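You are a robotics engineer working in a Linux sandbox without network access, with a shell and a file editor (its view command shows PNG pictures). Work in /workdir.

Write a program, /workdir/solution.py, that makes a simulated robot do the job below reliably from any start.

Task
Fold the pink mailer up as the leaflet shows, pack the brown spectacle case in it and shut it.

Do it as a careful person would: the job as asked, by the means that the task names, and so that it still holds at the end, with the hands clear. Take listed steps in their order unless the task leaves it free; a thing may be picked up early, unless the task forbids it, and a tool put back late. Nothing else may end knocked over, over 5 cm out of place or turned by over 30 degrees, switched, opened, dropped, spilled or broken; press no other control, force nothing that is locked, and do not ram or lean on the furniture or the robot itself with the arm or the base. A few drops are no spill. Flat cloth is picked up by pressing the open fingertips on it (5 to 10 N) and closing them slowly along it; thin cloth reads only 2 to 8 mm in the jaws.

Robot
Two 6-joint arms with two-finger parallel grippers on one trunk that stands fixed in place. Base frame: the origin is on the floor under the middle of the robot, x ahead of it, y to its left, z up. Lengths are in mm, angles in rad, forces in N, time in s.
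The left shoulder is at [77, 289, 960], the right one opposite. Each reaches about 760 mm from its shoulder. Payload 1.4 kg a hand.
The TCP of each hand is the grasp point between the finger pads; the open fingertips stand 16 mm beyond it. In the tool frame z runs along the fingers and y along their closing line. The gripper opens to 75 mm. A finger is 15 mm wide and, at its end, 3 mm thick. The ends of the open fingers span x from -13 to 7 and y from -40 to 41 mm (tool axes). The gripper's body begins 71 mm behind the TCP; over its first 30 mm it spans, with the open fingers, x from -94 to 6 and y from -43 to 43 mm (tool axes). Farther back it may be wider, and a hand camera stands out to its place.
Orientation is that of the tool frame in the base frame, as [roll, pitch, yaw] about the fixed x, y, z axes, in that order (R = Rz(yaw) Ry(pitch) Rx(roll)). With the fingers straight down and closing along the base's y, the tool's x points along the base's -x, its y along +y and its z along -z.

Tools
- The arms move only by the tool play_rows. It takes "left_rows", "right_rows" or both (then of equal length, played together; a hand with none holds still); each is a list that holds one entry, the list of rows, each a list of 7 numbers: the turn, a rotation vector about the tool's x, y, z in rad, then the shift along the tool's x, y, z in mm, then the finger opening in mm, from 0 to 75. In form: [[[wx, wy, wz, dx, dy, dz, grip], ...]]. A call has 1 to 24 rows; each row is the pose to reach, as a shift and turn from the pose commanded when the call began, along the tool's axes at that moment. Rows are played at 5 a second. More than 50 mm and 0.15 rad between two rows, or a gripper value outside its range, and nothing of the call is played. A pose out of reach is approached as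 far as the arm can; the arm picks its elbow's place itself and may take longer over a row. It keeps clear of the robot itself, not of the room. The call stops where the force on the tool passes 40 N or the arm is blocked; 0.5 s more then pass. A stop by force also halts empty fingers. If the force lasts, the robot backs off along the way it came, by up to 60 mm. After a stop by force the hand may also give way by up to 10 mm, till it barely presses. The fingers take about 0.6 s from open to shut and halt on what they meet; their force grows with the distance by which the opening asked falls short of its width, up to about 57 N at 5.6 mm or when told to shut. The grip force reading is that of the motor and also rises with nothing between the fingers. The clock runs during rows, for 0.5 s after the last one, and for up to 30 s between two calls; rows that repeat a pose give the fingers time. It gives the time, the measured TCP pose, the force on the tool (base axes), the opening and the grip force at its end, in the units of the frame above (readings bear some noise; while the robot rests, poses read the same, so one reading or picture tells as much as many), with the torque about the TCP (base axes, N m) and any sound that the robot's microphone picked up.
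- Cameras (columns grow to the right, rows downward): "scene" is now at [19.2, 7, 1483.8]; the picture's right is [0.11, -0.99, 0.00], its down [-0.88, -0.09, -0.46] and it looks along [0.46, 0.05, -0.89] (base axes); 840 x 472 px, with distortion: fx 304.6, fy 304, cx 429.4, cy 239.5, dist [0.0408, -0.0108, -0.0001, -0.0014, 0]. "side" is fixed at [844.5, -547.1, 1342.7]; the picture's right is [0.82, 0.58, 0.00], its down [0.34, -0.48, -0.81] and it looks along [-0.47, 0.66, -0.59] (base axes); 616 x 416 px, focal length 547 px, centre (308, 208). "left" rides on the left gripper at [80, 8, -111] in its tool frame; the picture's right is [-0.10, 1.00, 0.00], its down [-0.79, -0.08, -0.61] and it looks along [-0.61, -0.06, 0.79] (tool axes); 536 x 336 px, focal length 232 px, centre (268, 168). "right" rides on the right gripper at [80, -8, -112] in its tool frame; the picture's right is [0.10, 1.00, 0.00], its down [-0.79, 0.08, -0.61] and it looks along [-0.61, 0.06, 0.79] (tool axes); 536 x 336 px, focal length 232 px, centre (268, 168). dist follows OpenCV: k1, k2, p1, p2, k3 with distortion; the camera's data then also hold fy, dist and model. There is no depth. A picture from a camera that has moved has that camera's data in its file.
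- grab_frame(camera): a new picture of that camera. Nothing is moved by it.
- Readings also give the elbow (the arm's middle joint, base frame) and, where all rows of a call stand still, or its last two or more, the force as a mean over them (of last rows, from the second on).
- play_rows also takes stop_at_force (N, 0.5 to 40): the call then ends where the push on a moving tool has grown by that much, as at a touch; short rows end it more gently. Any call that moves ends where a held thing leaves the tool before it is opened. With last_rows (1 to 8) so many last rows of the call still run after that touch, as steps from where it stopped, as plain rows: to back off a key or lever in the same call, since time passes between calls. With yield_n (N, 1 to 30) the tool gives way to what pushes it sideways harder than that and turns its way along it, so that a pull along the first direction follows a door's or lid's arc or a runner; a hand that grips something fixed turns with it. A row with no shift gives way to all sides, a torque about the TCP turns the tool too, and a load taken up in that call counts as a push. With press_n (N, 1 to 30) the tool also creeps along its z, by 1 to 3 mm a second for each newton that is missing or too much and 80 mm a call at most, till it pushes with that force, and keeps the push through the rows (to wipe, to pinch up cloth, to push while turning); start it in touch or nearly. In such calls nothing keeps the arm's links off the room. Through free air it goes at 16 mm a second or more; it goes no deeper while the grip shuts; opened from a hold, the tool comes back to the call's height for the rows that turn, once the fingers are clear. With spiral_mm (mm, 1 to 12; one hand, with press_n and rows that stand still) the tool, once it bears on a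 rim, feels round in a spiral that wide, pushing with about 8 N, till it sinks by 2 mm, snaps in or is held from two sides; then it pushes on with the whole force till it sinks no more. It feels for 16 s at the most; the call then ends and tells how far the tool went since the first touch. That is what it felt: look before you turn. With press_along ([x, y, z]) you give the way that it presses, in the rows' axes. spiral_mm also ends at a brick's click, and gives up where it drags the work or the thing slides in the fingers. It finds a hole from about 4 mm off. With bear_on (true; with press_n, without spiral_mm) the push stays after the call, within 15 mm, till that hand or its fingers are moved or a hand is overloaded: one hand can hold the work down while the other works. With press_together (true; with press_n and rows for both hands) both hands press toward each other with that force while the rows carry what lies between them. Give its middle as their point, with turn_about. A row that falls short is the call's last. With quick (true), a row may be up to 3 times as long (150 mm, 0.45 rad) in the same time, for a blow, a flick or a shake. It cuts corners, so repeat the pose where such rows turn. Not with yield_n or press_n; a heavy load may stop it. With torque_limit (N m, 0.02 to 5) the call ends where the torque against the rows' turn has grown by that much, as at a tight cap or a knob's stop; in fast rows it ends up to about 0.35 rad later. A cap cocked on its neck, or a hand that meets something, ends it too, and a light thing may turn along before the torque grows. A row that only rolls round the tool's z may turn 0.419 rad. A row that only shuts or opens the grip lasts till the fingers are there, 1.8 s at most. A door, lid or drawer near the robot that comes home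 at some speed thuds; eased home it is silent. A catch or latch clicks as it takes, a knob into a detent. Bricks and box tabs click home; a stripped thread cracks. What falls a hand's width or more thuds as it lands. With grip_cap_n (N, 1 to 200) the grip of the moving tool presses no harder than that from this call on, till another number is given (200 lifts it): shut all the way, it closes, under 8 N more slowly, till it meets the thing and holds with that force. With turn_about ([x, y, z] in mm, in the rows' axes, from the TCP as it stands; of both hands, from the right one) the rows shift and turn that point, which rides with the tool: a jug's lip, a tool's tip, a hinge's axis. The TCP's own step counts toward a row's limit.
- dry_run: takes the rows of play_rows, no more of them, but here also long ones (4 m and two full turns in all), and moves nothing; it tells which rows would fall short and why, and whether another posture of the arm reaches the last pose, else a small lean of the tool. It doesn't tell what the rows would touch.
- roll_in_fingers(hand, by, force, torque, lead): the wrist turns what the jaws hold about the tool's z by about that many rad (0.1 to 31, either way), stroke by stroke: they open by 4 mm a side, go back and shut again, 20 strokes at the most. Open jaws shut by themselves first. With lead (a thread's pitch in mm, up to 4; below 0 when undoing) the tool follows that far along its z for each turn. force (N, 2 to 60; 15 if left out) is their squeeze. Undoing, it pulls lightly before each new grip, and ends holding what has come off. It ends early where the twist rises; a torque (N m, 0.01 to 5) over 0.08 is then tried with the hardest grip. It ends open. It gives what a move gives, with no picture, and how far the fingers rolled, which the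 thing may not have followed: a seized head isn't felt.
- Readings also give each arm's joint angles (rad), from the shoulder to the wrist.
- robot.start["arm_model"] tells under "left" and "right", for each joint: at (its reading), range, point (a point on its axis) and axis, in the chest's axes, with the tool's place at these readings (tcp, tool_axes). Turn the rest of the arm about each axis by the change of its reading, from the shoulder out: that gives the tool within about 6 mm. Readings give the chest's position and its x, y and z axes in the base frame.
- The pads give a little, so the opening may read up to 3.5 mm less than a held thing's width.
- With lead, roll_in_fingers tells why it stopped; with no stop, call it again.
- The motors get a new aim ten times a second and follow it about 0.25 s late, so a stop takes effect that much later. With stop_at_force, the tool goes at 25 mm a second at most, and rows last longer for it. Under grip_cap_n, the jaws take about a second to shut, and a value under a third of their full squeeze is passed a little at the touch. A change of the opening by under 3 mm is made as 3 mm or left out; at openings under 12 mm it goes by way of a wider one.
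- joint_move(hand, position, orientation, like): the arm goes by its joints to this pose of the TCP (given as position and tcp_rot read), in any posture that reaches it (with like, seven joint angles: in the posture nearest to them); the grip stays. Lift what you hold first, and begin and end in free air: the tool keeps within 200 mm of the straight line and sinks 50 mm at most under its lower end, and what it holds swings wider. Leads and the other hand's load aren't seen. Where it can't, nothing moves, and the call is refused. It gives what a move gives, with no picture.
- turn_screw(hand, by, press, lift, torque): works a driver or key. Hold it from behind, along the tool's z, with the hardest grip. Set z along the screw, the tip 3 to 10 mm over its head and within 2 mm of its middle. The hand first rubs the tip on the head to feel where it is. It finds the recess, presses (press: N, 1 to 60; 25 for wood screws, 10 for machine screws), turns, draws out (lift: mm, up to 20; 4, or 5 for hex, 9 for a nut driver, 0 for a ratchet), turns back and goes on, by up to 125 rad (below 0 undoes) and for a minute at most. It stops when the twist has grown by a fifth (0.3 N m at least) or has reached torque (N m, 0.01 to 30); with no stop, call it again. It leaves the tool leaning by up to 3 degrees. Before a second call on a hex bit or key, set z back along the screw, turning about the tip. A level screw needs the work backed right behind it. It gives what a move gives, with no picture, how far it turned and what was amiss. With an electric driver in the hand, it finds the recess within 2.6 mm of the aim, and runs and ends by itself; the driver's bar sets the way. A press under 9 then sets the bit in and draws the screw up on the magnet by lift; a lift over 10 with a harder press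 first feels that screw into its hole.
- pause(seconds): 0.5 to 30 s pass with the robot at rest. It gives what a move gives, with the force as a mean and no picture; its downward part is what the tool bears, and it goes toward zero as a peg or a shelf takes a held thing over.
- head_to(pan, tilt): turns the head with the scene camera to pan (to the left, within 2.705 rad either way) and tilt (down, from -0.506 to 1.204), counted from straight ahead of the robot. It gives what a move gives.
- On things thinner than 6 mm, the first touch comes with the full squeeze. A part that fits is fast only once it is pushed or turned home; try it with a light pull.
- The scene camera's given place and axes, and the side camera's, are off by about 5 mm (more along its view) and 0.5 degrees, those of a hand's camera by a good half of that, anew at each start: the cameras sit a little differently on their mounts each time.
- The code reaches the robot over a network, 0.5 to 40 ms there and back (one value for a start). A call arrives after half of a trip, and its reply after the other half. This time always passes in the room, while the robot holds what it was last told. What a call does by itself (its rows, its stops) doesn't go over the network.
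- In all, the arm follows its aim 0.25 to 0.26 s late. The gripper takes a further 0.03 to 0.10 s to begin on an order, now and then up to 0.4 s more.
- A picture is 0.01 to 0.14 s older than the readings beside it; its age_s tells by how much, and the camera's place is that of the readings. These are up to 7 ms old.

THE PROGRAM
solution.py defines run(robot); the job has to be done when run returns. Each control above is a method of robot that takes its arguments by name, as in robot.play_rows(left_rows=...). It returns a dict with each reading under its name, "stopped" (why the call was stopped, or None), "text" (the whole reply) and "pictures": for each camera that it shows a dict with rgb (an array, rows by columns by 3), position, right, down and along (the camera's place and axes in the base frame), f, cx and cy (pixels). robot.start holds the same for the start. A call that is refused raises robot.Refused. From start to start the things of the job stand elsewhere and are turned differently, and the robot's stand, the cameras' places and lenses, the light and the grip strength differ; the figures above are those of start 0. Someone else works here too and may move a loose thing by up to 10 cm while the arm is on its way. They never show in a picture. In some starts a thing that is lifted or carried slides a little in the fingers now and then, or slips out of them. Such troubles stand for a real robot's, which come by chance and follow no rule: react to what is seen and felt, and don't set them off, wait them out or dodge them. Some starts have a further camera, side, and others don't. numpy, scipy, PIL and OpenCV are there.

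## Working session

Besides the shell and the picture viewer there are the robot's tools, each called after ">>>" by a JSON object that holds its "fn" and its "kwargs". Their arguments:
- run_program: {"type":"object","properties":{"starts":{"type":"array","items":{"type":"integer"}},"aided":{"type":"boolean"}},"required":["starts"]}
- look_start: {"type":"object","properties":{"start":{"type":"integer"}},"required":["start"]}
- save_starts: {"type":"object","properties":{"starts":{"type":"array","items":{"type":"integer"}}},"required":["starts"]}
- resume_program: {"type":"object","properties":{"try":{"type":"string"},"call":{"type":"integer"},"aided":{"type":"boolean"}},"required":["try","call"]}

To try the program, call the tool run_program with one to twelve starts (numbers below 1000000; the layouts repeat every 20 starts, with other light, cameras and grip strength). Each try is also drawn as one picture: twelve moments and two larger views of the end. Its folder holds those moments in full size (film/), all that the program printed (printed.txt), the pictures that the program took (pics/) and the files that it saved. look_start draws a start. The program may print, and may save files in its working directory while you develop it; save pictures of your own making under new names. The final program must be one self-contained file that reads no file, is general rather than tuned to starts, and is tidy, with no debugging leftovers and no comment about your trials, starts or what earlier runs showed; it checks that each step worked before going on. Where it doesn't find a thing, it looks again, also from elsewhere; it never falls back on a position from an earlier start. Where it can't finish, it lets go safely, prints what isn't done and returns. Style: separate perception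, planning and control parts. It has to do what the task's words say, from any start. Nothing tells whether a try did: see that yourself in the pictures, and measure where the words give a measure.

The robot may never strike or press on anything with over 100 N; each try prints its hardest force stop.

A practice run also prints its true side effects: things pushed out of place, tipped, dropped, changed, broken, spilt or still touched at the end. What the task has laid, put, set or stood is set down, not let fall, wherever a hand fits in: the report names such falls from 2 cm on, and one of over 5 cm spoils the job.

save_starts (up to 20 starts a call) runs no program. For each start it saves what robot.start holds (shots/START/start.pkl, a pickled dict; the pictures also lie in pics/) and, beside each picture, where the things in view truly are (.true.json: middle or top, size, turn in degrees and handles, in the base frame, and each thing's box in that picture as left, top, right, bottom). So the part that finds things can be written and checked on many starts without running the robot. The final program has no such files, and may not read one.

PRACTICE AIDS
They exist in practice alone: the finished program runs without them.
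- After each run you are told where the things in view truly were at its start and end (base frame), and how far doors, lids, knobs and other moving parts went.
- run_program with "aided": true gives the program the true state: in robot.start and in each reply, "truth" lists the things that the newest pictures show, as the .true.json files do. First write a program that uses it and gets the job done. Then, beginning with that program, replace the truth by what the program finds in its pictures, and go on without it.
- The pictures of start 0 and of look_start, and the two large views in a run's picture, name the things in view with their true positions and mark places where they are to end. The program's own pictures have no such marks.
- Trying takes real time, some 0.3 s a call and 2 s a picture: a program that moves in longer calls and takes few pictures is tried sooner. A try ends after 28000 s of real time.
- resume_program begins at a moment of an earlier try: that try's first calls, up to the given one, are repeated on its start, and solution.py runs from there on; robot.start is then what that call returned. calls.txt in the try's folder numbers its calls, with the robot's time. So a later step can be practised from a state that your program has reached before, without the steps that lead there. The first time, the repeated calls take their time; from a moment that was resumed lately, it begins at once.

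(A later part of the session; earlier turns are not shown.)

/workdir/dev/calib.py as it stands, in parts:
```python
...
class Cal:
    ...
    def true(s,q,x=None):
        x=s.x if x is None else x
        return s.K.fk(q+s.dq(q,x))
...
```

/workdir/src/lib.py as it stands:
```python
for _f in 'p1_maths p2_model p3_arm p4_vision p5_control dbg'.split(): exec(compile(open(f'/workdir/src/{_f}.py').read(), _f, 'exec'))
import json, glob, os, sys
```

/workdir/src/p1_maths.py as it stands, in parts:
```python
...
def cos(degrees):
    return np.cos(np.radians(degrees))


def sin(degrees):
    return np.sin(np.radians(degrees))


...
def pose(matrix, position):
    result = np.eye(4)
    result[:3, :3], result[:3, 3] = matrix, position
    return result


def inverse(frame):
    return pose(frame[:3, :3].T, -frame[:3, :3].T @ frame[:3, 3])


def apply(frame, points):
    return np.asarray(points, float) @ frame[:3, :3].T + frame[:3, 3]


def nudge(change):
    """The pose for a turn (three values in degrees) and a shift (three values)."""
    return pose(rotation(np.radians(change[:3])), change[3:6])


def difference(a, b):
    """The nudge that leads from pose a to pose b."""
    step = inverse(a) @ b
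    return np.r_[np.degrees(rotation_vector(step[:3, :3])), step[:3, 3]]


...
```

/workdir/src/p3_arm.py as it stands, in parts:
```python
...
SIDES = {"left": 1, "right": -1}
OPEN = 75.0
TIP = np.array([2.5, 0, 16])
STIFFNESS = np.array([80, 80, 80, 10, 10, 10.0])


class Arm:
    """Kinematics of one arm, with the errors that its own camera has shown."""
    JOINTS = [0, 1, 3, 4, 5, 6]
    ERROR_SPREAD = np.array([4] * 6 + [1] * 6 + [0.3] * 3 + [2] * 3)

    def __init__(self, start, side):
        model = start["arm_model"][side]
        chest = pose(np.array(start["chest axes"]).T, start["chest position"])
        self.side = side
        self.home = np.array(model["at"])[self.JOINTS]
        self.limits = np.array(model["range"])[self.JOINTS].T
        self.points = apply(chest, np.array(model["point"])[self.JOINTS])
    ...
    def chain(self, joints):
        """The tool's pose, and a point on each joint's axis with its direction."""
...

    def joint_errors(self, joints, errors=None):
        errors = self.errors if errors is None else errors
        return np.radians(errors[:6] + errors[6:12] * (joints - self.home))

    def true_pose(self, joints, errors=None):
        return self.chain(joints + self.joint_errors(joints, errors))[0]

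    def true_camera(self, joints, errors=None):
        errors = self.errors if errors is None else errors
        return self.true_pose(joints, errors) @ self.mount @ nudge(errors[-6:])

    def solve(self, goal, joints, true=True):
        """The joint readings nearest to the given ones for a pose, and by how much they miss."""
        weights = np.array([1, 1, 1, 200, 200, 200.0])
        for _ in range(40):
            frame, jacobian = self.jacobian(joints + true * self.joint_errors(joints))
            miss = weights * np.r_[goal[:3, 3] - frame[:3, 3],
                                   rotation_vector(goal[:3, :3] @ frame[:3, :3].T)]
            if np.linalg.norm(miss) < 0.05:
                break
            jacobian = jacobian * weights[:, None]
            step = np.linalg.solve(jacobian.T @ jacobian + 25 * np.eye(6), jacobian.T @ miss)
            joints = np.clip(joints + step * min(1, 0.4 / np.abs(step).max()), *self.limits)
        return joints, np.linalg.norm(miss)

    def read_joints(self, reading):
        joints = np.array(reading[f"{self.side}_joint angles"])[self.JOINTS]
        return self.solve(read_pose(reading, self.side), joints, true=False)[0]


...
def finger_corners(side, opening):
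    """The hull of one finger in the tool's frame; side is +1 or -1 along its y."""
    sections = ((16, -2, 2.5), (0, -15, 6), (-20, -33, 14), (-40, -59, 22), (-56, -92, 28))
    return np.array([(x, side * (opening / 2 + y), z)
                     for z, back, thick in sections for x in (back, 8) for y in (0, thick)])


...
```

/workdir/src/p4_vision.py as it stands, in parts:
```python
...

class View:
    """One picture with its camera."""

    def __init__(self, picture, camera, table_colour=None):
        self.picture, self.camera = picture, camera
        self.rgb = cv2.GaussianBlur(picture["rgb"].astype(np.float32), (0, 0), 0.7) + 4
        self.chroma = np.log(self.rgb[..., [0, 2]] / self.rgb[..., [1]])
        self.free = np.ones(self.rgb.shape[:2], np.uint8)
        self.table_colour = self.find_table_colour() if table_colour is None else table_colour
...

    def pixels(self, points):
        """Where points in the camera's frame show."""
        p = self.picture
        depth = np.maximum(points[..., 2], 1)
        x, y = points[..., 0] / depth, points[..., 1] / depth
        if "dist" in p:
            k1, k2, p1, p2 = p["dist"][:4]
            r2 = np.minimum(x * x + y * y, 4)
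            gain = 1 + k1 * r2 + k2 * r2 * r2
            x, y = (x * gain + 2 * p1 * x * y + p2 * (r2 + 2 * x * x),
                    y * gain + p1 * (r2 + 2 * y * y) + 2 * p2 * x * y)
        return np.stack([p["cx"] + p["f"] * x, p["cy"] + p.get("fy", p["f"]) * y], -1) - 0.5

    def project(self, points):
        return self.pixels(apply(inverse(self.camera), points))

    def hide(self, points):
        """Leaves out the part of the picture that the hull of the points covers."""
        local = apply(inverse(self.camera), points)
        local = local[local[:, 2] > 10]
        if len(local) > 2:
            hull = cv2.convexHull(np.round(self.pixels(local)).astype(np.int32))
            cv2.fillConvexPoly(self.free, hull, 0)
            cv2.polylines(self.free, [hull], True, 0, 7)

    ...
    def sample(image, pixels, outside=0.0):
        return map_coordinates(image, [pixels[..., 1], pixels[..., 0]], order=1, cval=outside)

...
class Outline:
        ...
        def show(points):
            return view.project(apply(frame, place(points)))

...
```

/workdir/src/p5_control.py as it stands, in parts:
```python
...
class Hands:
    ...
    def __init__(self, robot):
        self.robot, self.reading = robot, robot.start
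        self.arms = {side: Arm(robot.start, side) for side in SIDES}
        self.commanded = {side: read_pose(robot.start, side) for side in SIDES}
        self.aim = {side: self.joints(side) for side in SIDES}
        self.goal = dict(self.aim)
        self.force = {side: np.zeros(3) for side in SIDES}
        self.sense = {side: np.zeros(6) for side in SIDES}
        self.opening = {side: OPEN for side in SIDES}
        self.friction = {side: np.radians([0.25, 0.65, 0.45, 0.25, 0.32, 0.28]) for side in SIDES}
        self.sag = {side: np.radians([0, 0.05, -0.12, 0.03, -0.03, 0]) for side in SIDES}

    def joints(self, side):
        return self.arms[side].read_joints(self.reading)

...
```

```bash
cd /workdir; cat > /tmp/t3.py <<'EOF'
exec(open('/workdir/src/lib.py').read())
C=pickle.load(open('/tmp/cal.pkl','rb'))
ST={s:pickle.load(open(f'/workdir/runs/018_start{s}/log.pkl','rb'))['start'] for s in(1,7,12)}
def grav(arm,q):
    T,P,A=arm.chain(q)
    # masses: elbow, wrist, hand
    pts=[((P[1]+P[2])/2,1.0,1),((P[2]+P[3])/2,.7,2),(P[4],.4,3),(apply(T,[-20,0,-110]),.9,5)]
    tau=np.zeros(6)
    for p,m,last in pts:
        for j in range(last+1): tau[j]+=np.dot(np.cross(p-P[j],[0,0,-9.81*m]),A[j])/1000
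    return tau
def make(arm,parts):
    sp=[];
    for p in parts: sp+= {'off':[4]*6,'gain':[1]*6,'mount':[.3]*3+[2]*3,'flex':[.1,.1,.1,.5,.5,.5],'back':[.3]*6,'sin':[.5]*12,'base':[.5]*3+[3]*3,'tool':[1]*3+[2]*3}[p]
    def tool(x,q,sense,tau):
        i=0;dq=np.zeros(6);M=np.eye(4);B=np.eye(4)
        for p in parts:
            v=x[i:i+6];i+=6
            if p=='off':dq+=v
            if p=='gain':dq+=v*(q-arm.home)
            if p=='flex':dq+=v*tau
            if p=='back':dq+=v*sense
            if p=='sin':dq+=v*np.sin(2*q)+x[i:i+6]*np.cos(2*q);i+=6
            if p=='mount':M=nudge(v)
            if p=='base':B=pose(np.eye(3),arm.points[0])@nudge(v)@pose(np.eye(3),-arm.points[0])
        T=B@arm.chain(q+np.radians(dq))[0]
        return T,T@arm.mount@M
    return np.array(sp,float),tool
def fit(arm,F,O,parts):
    sp,tool=make(arm,parts)
    def res(x):
        out=[x/sp]
        for q,CB,I,sh,n,sense,tau,W in O:
            out.append(W@difference(CB,inverse(tool(x,q,sense,tau)[1])@F))
        return np.concatenate(out)
    s=least_squares(res,np.zeros(len(sp)));return s.x,tool,s.cost*2
for parts in(['off'],['off','mount'],['off','gain','mount'],['off','flex','mount'],['off','back','mount'],['off','gain','flex','mount'],['off','gain','flex','back','mount'],['off','gain','flex','back','mount','base']):
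    E=[];cs=[]
    for (s,side),(F,O) in C.items():
        arm=Arm(ST[s],side)
        O=[o+(grav(arm,o[0]),np.linalg.cholesky(np.linalg.inv(np.linalg.inv(o[2][:6,:6]+1e-6*np.eye(6))*4+np.diag([.1]*3+[.5]*3)**2)).T) for o in O if o[3]>.8]
        x,tool,c=fit(arm,F,O,parts);cs.append(round(c/len(O),1))
        if len(parts)>=5 and 'base' not in parts: print(s,side,x.reshape(-1,6).round(2).tolist())
        for k in range(2):
            x,tool,c=fit(arm,F,O[k::2],parts)
            for q,CB,I,sh,n,sense,tau,W in O[1-k::2]:
                T,Cm=tool(x,q,sense,tau)
                tipc=apply(inverse(Cm)@T,TIP)
                E.append(apply(inverse(CB),tipc)-apply(inverse(F)@Cm,tipc))
    E=np.array(E);print(parts,'chi',cs,'tip err rms',np.sqrt((E**2).mean(0)).round(2),'median',np.median(np.linalg.norm(E,axis=1)).round(2))
EOF
time python3 /tmp/t3.py
```

```text
['off'] chi [np.float64(27.7), np.float64(60.5), np.float64(48.0), np.float64(20.1), np.float64(40.5), np.float64(35.3)] tip err rms [3.14 2.66 1.83] median 3.85
['off', 'mount'] chi [np.float64(11.1), np.float64(12.9), np.float64(39.0), np.float64(17.5), np.float64(12.1), np.float64(11.6)] tip err rms [2.17 1.91 1.52] median 2.79
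['off', 'gain', 'mount'] chi [np.float64(5.1), np.float64(8.1), np.float64(16.5), np.float64(12.9), np.float64(8.5), np.float64(9.3)] tip err rms [1.99 1.47 1.23] median 2.44
['off', 'flex', 'mount'] chi [np.float64(5.6), np.float64(9.1), np.float64(25.3), np.float64(11.9), np.float64(8.5), np.float64(9.9)] tip err rms [1.93 1.77 1.24] median 2.42
['off', 'back', 'mount'] chi [np.float64(6.1), np.float64(8.9), np.float64(18.6), np.float64(14.5), np.float64(7.3), np.float64(9.3)] tip err rms [2.19 1.54 1.48] median 2.75
['off', 'gain', 'flex', 'mount'] chi [np.float64(4.9), np.float64(8.0), np.float64(14.8), np.float64(11.5), np.float64(7.0), np.float64(9.2)] tip err rms [1.88 1.48 1.24] median 2.29
1 left [[0.02, -0.98, 1.22, -1.35, -0.24, 0.17], [0.41, 0.82, 0.09, 0.29, -0.04, -0.08], [-0.0, -0.03, 0.03, 0.36, 0.44, 0.24], [-0.13, -0.01, -0.02, -0.0, -0.09, 0.04], [0.16, 0.14, 0.01, 1.61, 2.37, -0.74]]
1 right [[0.9, -1.57, 2.08, -3.01, 1.49, -0.18], [0.71, 0.56, -0.33, -0.2, -0.2, -0.02], [-0.0, -0.01, 0.01, 0.07, 0.41, 0.51], [-0.16, -0.05, -0.01, -0.02, -0.04, -0.03], [-0.04, -0.01, 0.13, -2.1, 0.15, -5.97]]
7 left [[-1.25, 0.67, -2.25, 2.66, -0.73, 0.61], [-0.71, -1.02, 0.47, 0.29, 0.57, -0.16], [0.0, 0.13, 0.14, 0.41, 1.11, -1.27], [-0.17, -0.08, -0.04, -0.02, -0.17, -0.12], [-0.02, -0.32, -0.25, 0.01, 2.07, -0.87]]
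7 right [[-0.49, -1.85, 1.37, -1.27, -0.77, 1.14], [0.63, 0.98, 0.29, 0.38, -0.06, 0.08], [-0.0, 0.05, -0.0, 0.84, 0.98, 0.19], [-0.11, -0.12, -0.12, -0.09, -0.0, -0.06], [0.6, -0.01, -0.05, 0.68, -0.57, 5.44]]
12 left [[0.28, -0.7, 0.22, -0.41, 0.04, -4.34], [-0.16, 0.13, 0.2, 0.47, 0.22, -0.06], [0.0, 0.08, 0.0, 0.8, 0.35, -0.03], [-0.12, -0.04, 0.02, -0.06, -0.07, -0.1], [-0.11, 0.27, 0.26, -0.24, 1.87, 1.97]]
12 right [[-1.12, -0.84, 1.54, -0.97, 1.64, 6.21], [0.87, 0.39, -0.58, -0.55, 0.4, -0.02], [-0.0, -0.06, 0.0, 0.16, 0.65, -0.18], [-0.15, 0.0, 0.06, -0.02, -0.07, -0.06], [0.04, -0.27, -0.12, -0.57, -1.26, -4.96]]
['off', 'gain', 'flex', 'back', 'mount'] chi [np.float64(3.8), np.float64(5.1), np.float64(11.3), np.float64(8.9), np.float64(5.1), np.float64(6.6)] tip err rms [1.86 1.47 1.32] median 2.32
['off', 'gain', 'flex', 'back', 'mount', 'base'] chi [np.float64(1.5), np.float64(2.9), np.float64(4.1), np.float64(3.0), np.float64(2.9), np.float64(2.3)] tip err rms [1.44 0.96 0.89] median 1.66
real	0m50.383s
user	0m49.963s
sys	0m0.187s
```

```bash
cd /workdir; python3 - <<'EOF'
import json,glob
for s in range(20):
    T={}
    for f in glob.glob(f'shots/{s}/pics/*.true.json'):
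        d=json.load(open(f))
        for t in (d if isinstance(d,list) else d.get('things',d)): T[t['name']]=t
    m=T['pink mailer'];c=T.get('brown spectacle case',{})
    o=[(k,v.get('centre',v.get('top'))[:2],v.get('yaw')) for k,v in T.items() if not k.startswith(('pink','brown'))]
    print(s,m['centre'][:2],m['yaw'],'d',round(sum(m['centre'][:2])*.707),'case',c.get('centre',[0,0])[:2],c.get('yaw'),o)
EOF
cat dev/top.py; cat dev/gfit.py; python3 -c "
import pickle,numpy as np;np.set_printoptions(suppress=True,precision=0,linewidth=200);print(pickle.load(open('dev/spheres.pkl','rb')))"
```

```text
0 [401.0, 27.0] -80.0 d 303 case [606.0, -123.0] -175.0 []
1 [473.0, 84.0] -68.0 d 394 case [722.0, -31.0] -129.0 []
2 [283.0, 103.0] -9.0 d 273 case [575.0, -129.0] -60.0 []
3 [282.0, 93.0] -40.0 d 265 case [563.0, -41.0] -128.0 []
4 [247.0, 118.0] -42.0 d 258 case [552.0, -35.0] -73.0 [('leaflet', [518.0, 439.0], -47.0)]
5 [370.0, 111.0] -59.0 d 340 case [672.0, -19.0] -26.0 []
6 [375.0, 155.0] -53.0 d 375 case [625.0, 82.0] -34.0 []
7 [417.0, -6.0] -12.0 d 291 case [655.0, -174.0] -77.0 []
8 [395.0, 85.0] -23.0 d 339 case [653.0, 0.0] 94.0 []
9 [378.0, 250.0] -15.0 d 444 case [622.0, -6.0] -87.0 []
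10 [360.0, 81.0] 3.0 d 312 case [575.0, -42.0] -98.0 []
11 [357.0, 98.0] -26.0 d 322 case [621.0, -10.0] 158.0 []
12 [407.0, 110.0] -17.0 d 366 case [624.0, -93.0] -149.0 []
13 [273.0, 143.0] -55.0 d 294 case [574.0, -26.0] -160.0 []
14 [319.0, 26.0] -57.0 d 244 case [522.0, -162.0] 66.0 []
15 [379.0, 56.0] -73.0 d 308 case [670.0, -82.0] 114.0 []
16 [252.0, 124.0] -47.0 d 266 case [535.0, 34.0] -141.0 [('leaflet', [576.0, 379.0], -47.0)]
17 [371.0, 5.0] -69.0 d 266 case [553.0, -136.0] 60.0 []
18 [421.0, -32.0] -55.0 d 275 case [726.0, -75.0] 23.0 []
19 [254.0, 58.0] -42.0 d 221 case [520.0, -126.0] -69.0 []
for f in('kin','base','model'): exec(open(f'/workdir/dev/{f}.py').read())
S=.36
ims=[]
for s in range(20):
    st=pickle.load(open(f'../shots/{s}/start.pkl','rb'))
    X,Y=np.meshgrid(np.arange(1000,0,-1/S),np.arange(650,-400,-1/S),indexing='ij')
    P=np.stack([X,Y,X*0+741],-1);o=[]
    for c in('scene','side'):
        p=st['pictures'][c];uv=project(p,tf(inv(campose(p)),P)).astype('f4')
        o.append(cv2.remap(p['rgb'],uv[...,0],uv[...,1],1))
    im=np.where((o[1].sum(-1,keepdims=True)>0)&(o[1][...,:1]>o[0][...,:1]*.7)&(o[1][...,:1]>100),o[1],o[0]).copy()
    for t in range(0,1000,200): cv2.line(im,(0,int((1000-t)*S)),(999,int((1000-t)*S)),(0,0,255),1)
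    for t in range(-400,700,200): cv2.line(im,(int((650-t)*S),0),(int((650-t)*S),999),(0,0,255) if t else (0,255,0),1)
    cv2.putText(im,str(s),(5,25),0,.8,(255,255,0),2);ims.append(im)
cv2.imwrite('/tmp/a.png',np.vstack([np.hstack(ims[i:i+5]) for i in range(0,20,5)])[...,::-1])
for f in('kin','base'): exec(open(f'/workdir/dev/{f}.py').read())
import re
from scipy.optimize import minimize
def frames(ch,h):
    T,P,A=ch;z=T[:3,2]
    def fr(o,x,y): x=unit(x);y=unit(y-x*(y@x));return pose(np.c_[x,y,np.cross(x,y)],o)
    return np.array([T,fr(P[5],A[4],np.cross(z,A[4])),fr(P[3],A[4],A[3]),fr(P[3],P[3]-P[2],A[3])])
S=pickle.load(open('guardS.pkl','rb'))
if not os.path.exists('guardS2.pkl'):
  S2=[]
  for st in(0,1,2):
    D=pickle.load(open(f'../runs/017_start{st}/guard.pkl','rb'));K={h:Kin(D['start'],h) for h in('left','right')}
    for Ts,g,m,text in D['out']:
        k=re.findall(r'(\w+) hand would fall short: row ([\d, ]+)\(row (\d+)',text)
        if len(Ts)<2 or len(k)!=1 or k[0][0]!=m or int(k[0][2])>3: continue
        r=[int(x) for x in k[0][1].split(',')];i=25
        while i-1 in r:i-=1
        if i<11 or i-2 in r or i-3 in r: continue
        T={h:Ts[h][-1] for h in Ts}
        if i<25:T[m]=lerp(Ts[m][i-2],Ts[m][i-1],.25)
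        q={h:K[h].ik(T[h],D['q0'][h]) for h in T}
        if max(v[1] for v in q.values())>1: continue
        S2.append(dict(why='free' if i==25 else 'x',g=g,m=m,ch={h:K[h].chain(q[h][0]) for h in q}))
  pickle.dump(S2,open('guardS2.pkl','wb'))
S+=pickle.load(open('guardS2.pkl','rb'))
A=[s for s in S if len(s['ch'])==2 and s['why'] in('free','x','the arm would meet the other arm')]
FL=np.array([frames(s['ch']['left'],'left') for s in A]);FR_=np.array([frames(s['ch']['right'],'right') for s in A])
free=np.array([s['why']=='free' for s in A]);G={h:np.array([s['g'][h] for s in A]) for h in('left','right')}
print(len(A),free.sum())
if __name__=='__main__':
    # link, centre, radius
    I=[(0,0,0,5,12),(0,-10,0,-20,20),(0,-25,0,-45,30),(0,-70,0,-75,25),(0,-20,25,-75,25),(0,-20,-25,-75,25),(0,-65,25,-75,25),(0,-65,-25,-75,25),(0,-44,0,-115,40),(0,80,0,-115,25),(0,40,0,-130,20),(0,-44,0,-160,40),
       (1,0,0,-30,40),(1,40,0,-35,40),(1,70,0,-35,35),(2,0,0,0,45),(2,40,0,40,35),(2,0,30,0,35),(2,0,-30,0,35),(3,-60,0,0,40),(3,-120,0,20,40),(3,-180,0,20,40)]
    lk=np.array([i[0] for i in I]);x0=np.array([i[1:] for i in I],float)
    def model(X,tau):
        C=[np.einsum('nkij,kj->nki',F[:,lk,:3,:3],X[:,:3])+F[:,lk][...,:3,3] for F in(FL,FR_)]
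        V=C[0][:,:,None]-C[1][:,None];L=np.linalg.norm(V,axis=-1);d=L-X[None,:,None,3]-X[None,None,:,3]
        mn=d.min((1,2));w=np.exp(-(d-mn[:,None,None])/tau);w/=w.sum((1,2),keepdims=True)
        return mn,w,V/L[...,None]
    def cost(x,tau):
        X=x.reshape(-1,4);d,w,U=model(X,tau);e=np.where(free,np.minimum(d,0),d)
        c=np.log1p((e/6)**2).sum();de=2*e/36/(1+(e/6)**2);w=w*de[:,None,None]
        g=np.zeros_like(X);g[:,3]=-w.sum((0,2))-w.sum((0,1))
        g[:,:3]=np.einsum('nki,nkij->kj',(w[...,None]*U).sum(2),FL[:,lk,:3,:3])-np.einsum('nki,nkij->kj',(w[...,None]*U).sum(1),FR_[:,lk,:3,:3])
        return c+(((X-x0)/25)**2).sum(),(g+2*(X-x0)/625).ravel()
    x=x0.ravel().copy();m=v=0
    for it in range(1200):
        c,g=cost(x,max(8*(1-it/900),.5));m=.9*m+.1*g;v=.99*v+.01*g*g;x-=(1.0 if it<800 else .3)*m/(np.sqrt(v/(1-.99**(it+1)))+1e-6)
    X=x.reshape(-1,4);d,w,_=model(X,.5);print(c,np.percentile(d[~free],[1,5,25,50,75,95,99]).round(1),np.percentile(d[free],[1,5,25]).round(1))
    use=(w[~free].sum((0,1))+w[~free].sum((0,2))).round()
    for l,r,u in zip(lk,X.round(),use):print(l,r,u)
    pickle.dump((lk,X),open('spheres.pkl','wb'))
(array([0, 0, 0, 0, 0, 0, 0, 0, 0, 0, 0, 0, 1, 1, 1, 2, 2, 2, 2, 3, 3, 3]), array([[   3.,    2.,   19.,    4.],
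       [ -17.,   44.,  -42.,    6.],
       [ -53.,   -7.,  -92.,    7.],
       [ -76.,  -45., -109.,    6.],
       [ -24.,   25.,  -98.,   10.],
       [ -16.,  -21.,  -89.,   10.],
       [ -70.,   41.,  -85.,    5.],
       [-106.,  -14.,  -74.,    8.],
       [ -77.,   -3., -115.,    7.],
       [  93.,   -4.,  -88.,    9.],
       [  42.,  -43., -100.,    6.],
       [ -58.,  -19., -203.,   29.],
       [ -45.,   27.,  -27.,   24.],
       [  44.,   27.,  -27.,   25.],
       [  60.,   17.,  -44.,   19.],
       [ -62.,   15.,   30.,   30.],
       [  60.,  -19.,  -14.,   17.],
       [  13.,   44.,   26.,   22.],
       [  -8.,  -39.,   -4.,   14.],
       [ -26.,  -20.,   11.,   36.],
       [-103.,    1.,   25.,   38.],
       [-206.,   10.,   31.,   56.]]))
```

```bash
cd /workdir/dev; python3 top.py; python3 - <<'EOF'
import pickle,numpy as np
np.set_printoptions(suppress=True,precision=2,linewidth=200)
st=pickle.load(open('/workdir/shots/0/start.pkl','rb'))
for s in('left','right'):
    for k,v in st['arm_model'][s].items(): print(s,k,v)
EOF
```

```text
left at [0.57735, 0.34121, 0.0, 1.53013, 1.26798, 1.57795, 0.5777]
left range [[-2.58309, 3.01942], [-1.53589, 2.05949], [0.0, 0.0], [0.03491, 3.05433], [-1.53589, 1.53589], [0.03491, 3.10669], [-2.05949, 2.05949]]
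left point [[60.0, 300.0, -40.9], [76.7, 289.1, 0.0], [76.7, 289.1, 0.0], [150.8, 240.9, 248.8], [361.7, 103.4, 233.6], [395.0, 81.8, 159.7], [362.1, 103.5, 124.3]]
left axis [[0.0, 0.0, -1.0], [0.5457, 0.838, 0.0], [0.0, 0.0, 0.0], [0.5457, 0.838, 0.0], [0.5457, 0.838, 0.0], [0.8379, -0.5457, 0.0023], [-0.0058, -0.0047, 1.0]]
left slides [False, False, False, False, False, False, False]
left tcp [318.9, 104.1, -7.0]
left tool_axes [[-1.0, -0.0004, -0.0058], [-0.0005, 1.0, 0.0047], [0.0058, 0.0047, -1.0]]
right at [0.49358, 0.18954, 0.0, 1.62665, 1.33483, 1.56312, 0.49218]
right range [[-2.58309, 3.01942], [-1.53589, 2.05949], [0.0, 0.0], [0.03491, 3.05433], [-1.53589, 1.53589], [0.03491, 3.10669], [-2.05949, 2.05949]]
right point [[60.0, -300.0, -40.9], [77.6, -290.5, 0.0], [77.6, -290.5, 0.0], [121.4, -266.9, 259.3], [343.5, -147.4, 258.0], [377.7, -129.0, 183.6], [342.5, -147.7, 148.7]]
right axis [[0.0, 0.0, 1.0], [-0.4738, 0.8806, 0.0], [0.0, 0.0, 0.0], [-0.4738, 0.8806, 0.0], [-0.4738, 0.8806, 0.0], [-0.8806, -0.4738, 0.0093], [-0.0118, 0.0023, -0.9999]]
right slides [False, False, False, False, False, False, False]
right tcp [297.0, -147.4, 18.2]
right tool_axes [[-0.9999, -0.0015, 0.0118], [-0.0014, 1.0, 0.0023], [-0.0118, 0.0023, -0.9999]]
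```

View /tmp/a.png

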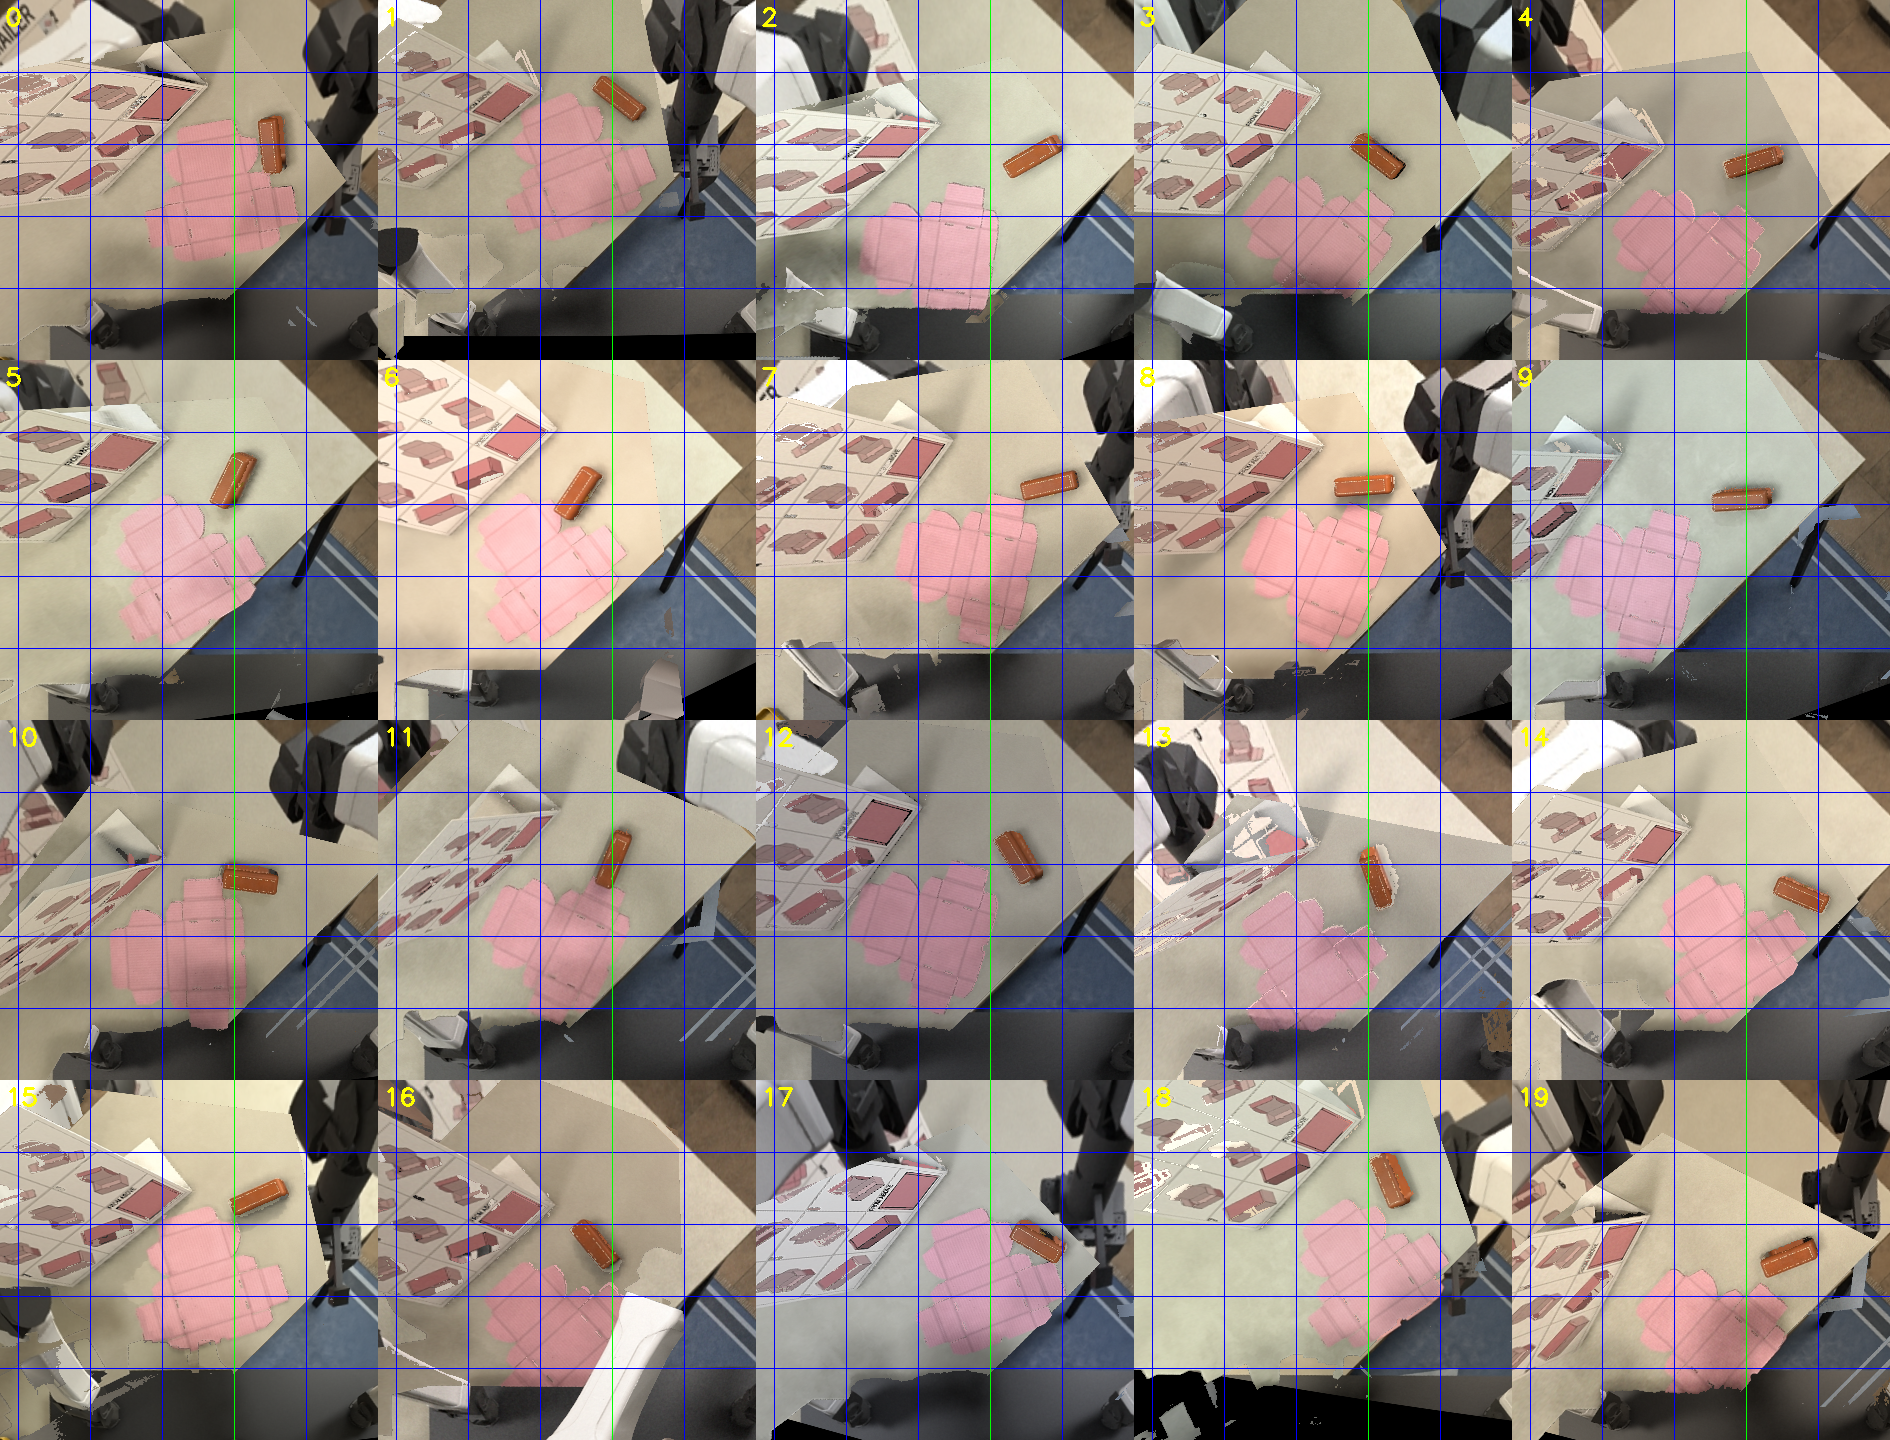

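```bash
cd /workdir; cat > /tmp/t4.py <<'EOF'
exec(open('/tmp/t3.py').read().split('def make')[0])
SP={'off':[4]*6,'gain':[.7]*6,'mount':[.3]*3+[2,2,3],'flex':[.01,.1,.1,.5,.5,.5],'back':[.1]*6,'base':[.2]*3+[1]*3}
MEAN={'back':np.array([-.14,-.05,-.03,-.04,-.07,-.05]),'flex':np.array([0,.03,.03,.35,.65,0])}
def tool(arm,parts,x,q,sense,tau):
    dq=np.zeros(6);M=np.eye(4);B=np.eye(4)
    for p,v in zip(parts,x.reshape(-1,6)):
        v=v+MEAN.get(p,0)
        if p=='off':dq+=v
        if p=='gain':dq+=v*(q-arm.home)
        if p=='flex':dq+=v*tau
        if p=='back':dq+=v*sense
        if p=='mount':M=nudge(v)
        if p=='base':B=pose(np.eye(3),arm.points[0])@nudge(v)@pose(np.eye(3),-arm.points[0])
    T=B@arm.chain(q+np.radians(dq))[0]
    return T,T@arm.mount@M
def fit(arms,F,OO,parts):
    sp=np.concatenate([SP[p] for p in parts]*2+[[5,30,30]]);n=6*len(parts)
    def res(x):
        out=[x/sp];G=F@nudge(np.r_[0,0,x[-3:],0])
        for k,(arm,O) in enumerate(zip(arms,OO)):
          for q,CB,I,sh,_,sense,tau,W in O:
            out.append(W@difference(CB,inverse(tool(arm,parts,x[k*n:k*n+n],q,sense,tau)[1])@G))
        return np.concatenate(out)
    s=least_squares(res,np.zeros(len(sp)),max_nfev=6);return s.x[:n],s.x[n:2*n],F@nudge(np.r_[0,0,s.x[-3:],0]),s.cost*2,s.x[-3:]
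for parts in(['off','mount'],['off','back','mount'],['off','gain','back','mount'],['off','flex','back','mount'],['off','gain','flex','back','mount'],['off','gain','flex','back','mount','base']):
    E=[];cs=[]
    for s in(1,7,12):
        arms=[Arm(ST[s],side) for side in SIDES];F=C[s,'left'][0]
        OO=[[o+(grav(arm,o[0]),np.linalg.cholesky(np.linalg.inv(np.linalg.inv(o[2][:6,:6]+1e-6*np.eye(6))*4+np.diag([.1]*3+[.5]*3)**2)).T) for o in C[s,arm.side][1] if o[3]>.8] for arm in arms]
        *xs,G,c,dF=fit(arms,F,OO,parts);cs.append(round(float(c)/sum(map(len,OO)),1))
        if len(parts)==5: print(s,dF.round(1));[print('  ',x.reshape(-1,6).round(2).tolist()) for x in xs]
        for k in range(2):
            *xs,G,c,dF=fit(arms,F,[O[k::2] for O in OO],parts)
            for arm,x,O in zip(arms,xs,OO):
              for q,CB,I,sh,n,sense,tau,W in O[1-k::2]:
                T,Cm=tool(arm,parts,x,q,sense,tau);tipc=apply(inverse(Cm)@T,TIP)
                E.append(apply(inverse(CB),tipc)-apply(inverse(G)@Cm,tipc))
    E=np.array(E);print(parts,'chi',cs,'tip err rms',np.sqrt((E**2).mean(0)).round(2),'median',np.median(np.linalg.norm(E,axis=1)).round(2),flush=True)
EOF
time python3 /tmp/t4.py
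```

```text
['off', 'mount'] chi [6.3, 11.6, 10.1] tip err rms [1.57 1.3  1.22] median 2.03
['off', 'back', 'mount'] chi [3.1, 7.1, 7.2] tip err rms [1.58 1.02 1.2 ] median 1.97
['off', 'gain', 'back', 'mount'] chi [2.5, 6.4, 6.0] tip err rms [1.54 0.96 1.22] median 2.0
['off', 'flex', 'back', 'mount'] chi [2.6, 5.3, 6.0] tip err rms [1.6  0.97 1.17] median 1.97
1 [-0.1  1.1  6.2]
   [[-0.42, -0.52, -0.31, -0.84, -0.26, -0.27], [0.16, 0.36, 0.28, 0.26, 0.14, -0.03], [-0.0, 0.02, 0.0, -0.06, -0.14, 0.01], [-0.01, 0.02, 0.03, 0.03, -0.03, 0.04], [0.17, 0.08, -0.04, 1.69, 1.71, -0.29]]
   [[0.66, -0.92, 0.07, -2.31, 1.48, -0.39], [0.4, 0.37, 0.16, 0.09, 0.03, -0.08], [-0.0, 0.03, 0.02, -0.05, 0.06, -0.04], [-0.02, 0.0, 0.01, 0.02, 0.05, 0.03], [0.06, -0.01, 0.13, -2.21, 0.47, -5.49]]
7 [ 1.9 -5.9  9.8]
   [[-2.27, -1.64, 1.26, 1.69, -0.89, 1.62], [0.28, -0.03, 0.0, 0.1, 0.21, -0.04], [0.0, 0.07, 0.03, 0.48, 0.66, -0.24], [-0.0, -0.03, -0.02, -0.03, -0.02, -0.04], [-0.02, -0.13, -0.05, -1.0, 0.94, 0.0]]
   [[1.05, -1.32, 0.19, -1.17, -0.66, 0.7], [0.31, 0.57, 0.42, 0.27, 0.06, 0.01], [0.0, 0.05, 0.05, 0.24, 0.25, -0.17], [0.03, -0.07, -0.1, -0.03, 0.06, -0.01], [0.54, 0.07, 0.02, 0.5, -0.28, 5.4]]
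12 [-0.2 -0.4  1.5]
   [[0.15, -0.92, 0.11, -0.39, 0.12, -4.63], [-0.14, 0.1, 0.29, 0.5, 0.25, -0.05], [-0.0, 0.08, 0.02, 0.41, 0.03, -0.14], [0.03, 0.0, 0.02, -0.02, 0.01, -0.04], [-0.11, 0.2, 0.19, 0.03, 1.64, 1.86]]
   [[-0.95, -0.85, 1.1, -0.82, 1.63, 6.44], [0.8, 0.34, -0.37, -0.4, 0.59, -0.02], [-0.0, -0.05, -0.02, -0.1, 0.31, -0.27], [-0.01, 0.04, 0.08, 0.02, 0.01, -0.01], [0.13, -0.3, -0.15, -0.45, -1.07, -5.19]]
['off', 'gain', 'flex', 'back', 'mount'] chi [2.2, 4.9, 5.2] tip err rms [1.43 0.97 1.21] median 1.83
['off', 'gain', 'flex', 'back', 'mount', 'base'] chi [2.0, 3.3, 3.1] tip err rms [1.36 0.89 0.98] median 1.59
real	1m28.361s
user	1m43.536s
sys	0m0.369s
```

```bash
cd /workdir; cat > /tmp/t5.py <<'EOF'
exec(open('/tmp/t4.py').read().split("for parts in(")[0])
parts=['off','back','mount'];ims=[]
for s in(1,7,12):
    D=pickle.load(open(f'/workdir/runs/018_start{s}/log.pkl','rb'))
    arms=[Arm(ST[s],side) for side in SIDES];F=C[s,'left'][0]
    OO=[[o+(grav(arm,o[0]),np.linalg.cholesky(np.linalg.inv(np.linalg.inv(o[2][:6,:6]+1e-6*np.eye(6))*4+np.diag([.1]*3+[.5]*3)**2)).T) for o in C[s,arm.side][1] if o[3]>.8] for arm in arms]
    *xs,G,c,dF=fit(arms,F,OO,parts)
    for arm,x in zip(arms,xs):
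        l=[l for l in D['log'] if l['cam']==arm.side][3];w=l['r'][arm.side+'_grip_width']
        im=cv2.resize(l['pic']['rgb'],None,fx=5,fy=5,interpolation=cv2.INTER_CUBIC)
        for M,col in((np.eye(4),(0,0,255)),(nudge(x[-6:]),(0,255,0))):
            v=View.__new__(View);v.picture=l['pic'];v.camera=arm.mount@M
            for p in v.project(np.array([(a,k*(w/2+b),16) for a in(-2,7) for k in(-1,1) for b in(0,2.5)])): cv2.circle(im,tuple(((p+.5)*5).astype(int)),2,col,-1)
        c=((v.project(np.array([2.,0,16]))+.5)*5).astype(int);ims.append(im[c[1]-70:c[1]+90,c[0]-400:c[0]+400])
cv2.imwrite('/tmp/a.png',np.vstack([np.hstack(ims[i:i+2]) for i in(0,2,4)])[...,::-1])
EOF
time python3 /tmp/t5.py
```

```text
real	0m4.619s
user	0m4.594s
sys	0m0.197s
```

View /tmp/a.png

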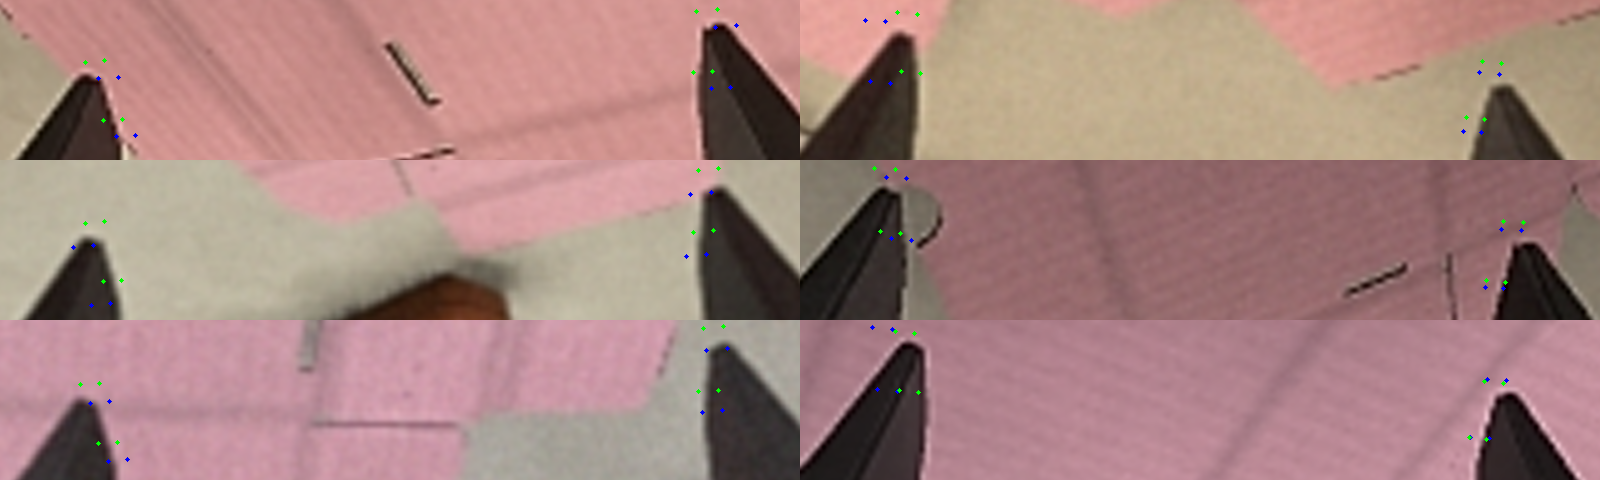

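```bash
cd /workdir/src; python3 - <<'EOF'
import re
s=open('p3_arm.py').read()
s=s.replace('''TIP = np.array([2.5, 0, 16])
STIFFNESS = np.array([80, 80, 80, 10, 10, 10.0])
''','''TIP = np.array([3.5, 0, 16])
APEXES = np.array([[0.7, -38.7, 16], [0.7, 38.7, 16]])
STIFFNESS = np.array([80, 80, 80, 10, 10, 10.0])
BACKLASH = np.radians([0.14, 0.05, 0.03, 0.04, 0.07, 0.05])
''')
s=s.replace("ERROR_SPREAD = np.array([4] * 6 + [1] * 6 + [0.3] * 3 + [2] * 3)","ERROR_SPREAD = np.array([4] * 6 + [0.3] * 3 + [2, 2, 4])")
s=s.replace('''    def joint_errors(self, joints, errors=None):
        errors = self.errors if errors is None else errors
        return np.radians(errors[:6] + errors[6:12] * (joints - self.home))

    def true_pose(self, joints, errors=None):
        return self.chain(joints + self.joint_errors(joints, errors))[0]

    def true_camera(self, joints, errors=None):
        errors = self.errors if errors is None else errors
        return self.true_pose(joints, errors) @ self.mount @ nudge(errors[-6:])
''','''    def true_pose(self, joints):
        return self.chain(joints + np.radians(self.errors[:6]))[0]

    def true_mount(self):
        return self.mount @ nudge(self.errors[6:])

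    def true_camera(self, joints):
        return self.true_pose(joints) @ self.true_mount()
''')
s=s.replace("joints + true * self.joint_errors(joints)","joints + true * np.radians(self.errors[:6])")
s=s.replace("sections = ((16, -2, 2.5),","sections = ((16, 0, 2.5),")
open('p3_arm.py','w').write(s)
s=open('p4_vision.py').read()
s=s.replace('''    def pixels(self, points):
        """Where points in the camera's frame show."""
        p = self.picture
        depth = np.maximum(points[..., 2], 1)
        x, y = points[..., 0] / depth, points[..., 1] / depth
        if "dist" in p:
            k1, k2, p1, p2 = p["dist"][:4]
            r2 = np.minimum(x * x + y * y, 4)
            gain = 1 + k1 * r2 + k2 * r2 * r2
            x, y = (x * gain + 2 * p1 * x * y + p2 * (r2 + 2 * x * x),
                    y * gain + p1 * (r2 + 2 * y * y) + 2 * p2 * x * y)
        return np.stack([p["cx"] + p["f"] * x, p["cy"] + p.get("fy", p["f"]) * y], -1) - 0.5

    def project(self, points):
        return self.pixels(apply(inverse(self.camera), points))
''','''    def project(self, points):
        return image_of(self.picture, apply(inverse(self.camera), points))
''')
s=s.replace("np.round(self.pixels(local))","np.round(image_of(self.picture, local))")
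s=s.replace('''class View:''','''def image_of(picture, points):
    """The pixels at which points in the camera's frame show."""
    depth = np.maximum(points[..., 2], 1)
    x, y = points[..., 0] / depth, points[..., 1] / depth
    if "dist" in picture:
        k1, k2, p1, p2 = picture["dist"][:4]
        r2 = np.minimum(x * x + y * y, 4)
        gain = 1 + k1 * r2 + k2 * r2 * r2
        x, y = (x * gain + 2 * p1 * x * y + p2 * (r2 + 2 * x * x),
                y * gain + p1 * (r2 + 2 * y * y) + 2 * p2 * x * y)
    return np.stack([picture["cx"] + picture["f"] * x,
                     picture["cy"] + picture.get("fy", picture["f"]) * y], -1) - 0.5


class View:''')
s+='''def find_apexes(arm, pictures):
    """The pixels at which the open fingers' dark tips end in the hand's own pictures."""
    grey = np.median([picture["rgb"].mean(-1) for picture in pictures], 0)
    steps = np.stack(np.meshgrid(*[np.arange(-14, 14.1, 0.25)] * 2), -1)
    apexes = []
    for guess in image_of(pictures[0], apply(inverse(arm.mount), APEXES)):
        patch = View.sample(grey, guess + steps)
        dark = steps[patch < np.percentile(patch, [3, 70]).mean()]
        top = dark[dark[:, 1] < dark[:, 1].min() + 1.5]
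        apexes.append(guess + [top[:, 0].mean(), top[:, 1].min()])
    return np.array(apexes)


class Sighting:
    """The flat blank as a hand's camera saw it."""

    def __init__(self, joints, view, fit):
        self.joints, self.picture = joints, view.picture
        self.blank = inverse(view.camera) @ fit.frame
        doubt = (4 * np.linalg.inv(fit.information[:6, :6] + 1e-6 * np.eye(6))
                 + np.diag([0.15] * 3 + [0.7] * 3) ** 2)
        self.weight = np.linalg.cholesky(np.linalg.inv(doubt)).T


def calibrate(arm, sightings, frame, spread):
    """Finds the arm's errors, and the blank's frame, known to that spread (yaw, x, y)."""
    pictures = [sighting.picture for sighting in sightings]
    apexes = find_apexes(arm, pictures)

    def misses(x):
        arm.errors, now = x[3:], frame @ nudge(np.r_[0, 0, x[:3], 0])
        tips = image_of(pictures[0], apply(inverse(arm.true_mount()), APEXES)) - apexes
        return np.concatenate([x / np.r_[spread, arm.ERROR_SPREAD], tips.ravel() / 0.4] + [
            s.weight @ difference(s.blank, inverse(arm.true_camera(s.joints)) @ now)
            for s in sightings])

    result = least_squares(misses, np.r_[0, 0, 0, arm.errors], loss="soft_l1", f_scale=2, max_nfev=15)
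    arm.errors = result.x[3:]
    return frame @ nudge(np.r_[0, 0, result.x[:3], 0]), result.cost * 2 / len(sightings)


'''
open('p4_vision.py','w').write(s)
s=open('p5_control.py').read()
s=s.replace("return self.arms[side].read_joints(self.reading)","return self.arms[side].read_joints(self.reading) - BACKLASH * self.sense[side]")
s=s.replace('''        self.aim = {side: self.joints(side) for side in SIDES}
        self.goal = dict(self.aim)
        self.force = {side: np.zeros(3) for side in SIDES}
        self.sense = {side: np.zeros(6) for side in SIDES}
''','''        self.sense = {side: np.zeros(6) for side in SIDES}
        self.aim = {side: self.joints(side) for side in SIDES}
        self.goal = dict(self.aim)
        self.force = {side: np.zeros(3) for side in SIDES}
''')
s=s.replace("[0.25, 0.65, 0.45, 0.25, 0.32, 0.28]","[0.36, 0.72, 0.5, 0.36, 0.48, 0.36]")
open('p5_control.py','w').write(s)
EOF
cat > /tmp/t6.py <<'EOF'
exec(open('/workdir/src/lib.py').read())
C=pickle.load(open('/tmp/cal.pkl','rb'))
class S_: pass
for s in(1,7,12):
    D=pickle.load(open(f'/workdir/runs/018_start{s}/log.pkl','rb'))
    for side in SIDES:
        arm=Arm(D['start'],side);F,O=C[s,side];L=[l for l in D['log'] if l['cam']==side];SS=[]
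        for (q,CB,I,sh,n,sense),l in zip(O,L):
            v=S_();v.picture=l['pic'];v.camera=np.eye(4);f=S_();f.frame=CB;f.information=I
            if sh>.8: SS.append(Sighting(q-BACKLASH*sense,v,f))
        t=time.time();G,c=calibrate(arm,SS,F,[3,10,10])
        print(s,side,difference(F,G).round(1),round(c,1),arm.errors.round(1),(image_of(SS[0].picture,apply(inverse(arm.true_mount()),APEXES))-find_apexes(arm,[x.picture for x in SS])).round(1).ravel(),round(time.time()-t,1))
        E=[]
        for k in range(3):
            G,c=calibrate(arm,SS[k::3],F,[3,10,10])
            for x in SS:
                if x in SS[k::3]: continue
                tipc=apply(inverse(arm.true_mount()),TIP);E.append(apply(inverse(x.blank),tipc)-apply(inverse(G)@arm.true_camera(x.joints),tipc))
        print('   7-view cv rms',np.sqrt((np.array(E)**2).mean(0)).round(1))
EOF
python3 /tmp/t6.py
```

```text
1 left [ 0.   0.  -0.4  4.6  4.7  0. ] 7.4 [ 0.   0.3 -0.2 -1.3 -0.3 -0.4  0.3  0.2 -0.2  1.5  4.8 -1. ] [ 4.1  2.5 -2.9  3.2] 0.9
   7-view cv rms [2.3 2.4 1.7]
1 right [ 0.   0.   0.3 -1.5  6.8  0. ] 7.2 [ 0.9  0.6 -0.4 -2.3  1.4 -0.5  0.1 -0.1  0.2 -2.1  3.8 -7. ] [ 2.1  2.4 -4.4  1.2] 0.9
   7-view cv rms [3.2 2.1 1.6]
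7 left [ 0.   0.   0.7 -7.9  1.8  0. ] 9.0 [-1.3 -0.   1.4  1.4 -0.9  1.2  0.  -0.  -0.1 -1.2  6.  -1.9] [ 4.1  0.9 -2.9  1.2] 0.9
   7-view cv rms [1.9 2.1 1.3]
7 right [0.  0.  0.8 4.3 3.9 0. ] 9.8 [-0.2  0.2  0.4 -1.7 -0.6  0.4  0.5  0.1  0.1  0.2  4.1  2.8] [ 1.2  1.8 -5.7  0.8] 0.7
   7-view cv rms [2.6 2.7 2. ]
12 left [ 0.   0.  -0.4  0.1  0.8  0. ] 8.5 [ 0.1  0.1  0.5 -0.9  0.1 -5.  -0.   0.3  0.1 -0.   5.1  1. ] [ 4.4  0.7 -2.9  1.2] 1.1
   7-view cv rms [1.9 2.6 1.3]
12 right [0.  0.  0.  1.2 2.8 0. ] 10.8 [ 0.   0.1  0.7 -0.7  1.5  6.2  0.1 -0.2 -0.1 -0.8  2.9 -7.1] [ 0.7  2.8 -5.1  2.4] 0.8
   7-view cv rms [3.7 1.7 2. ]
```

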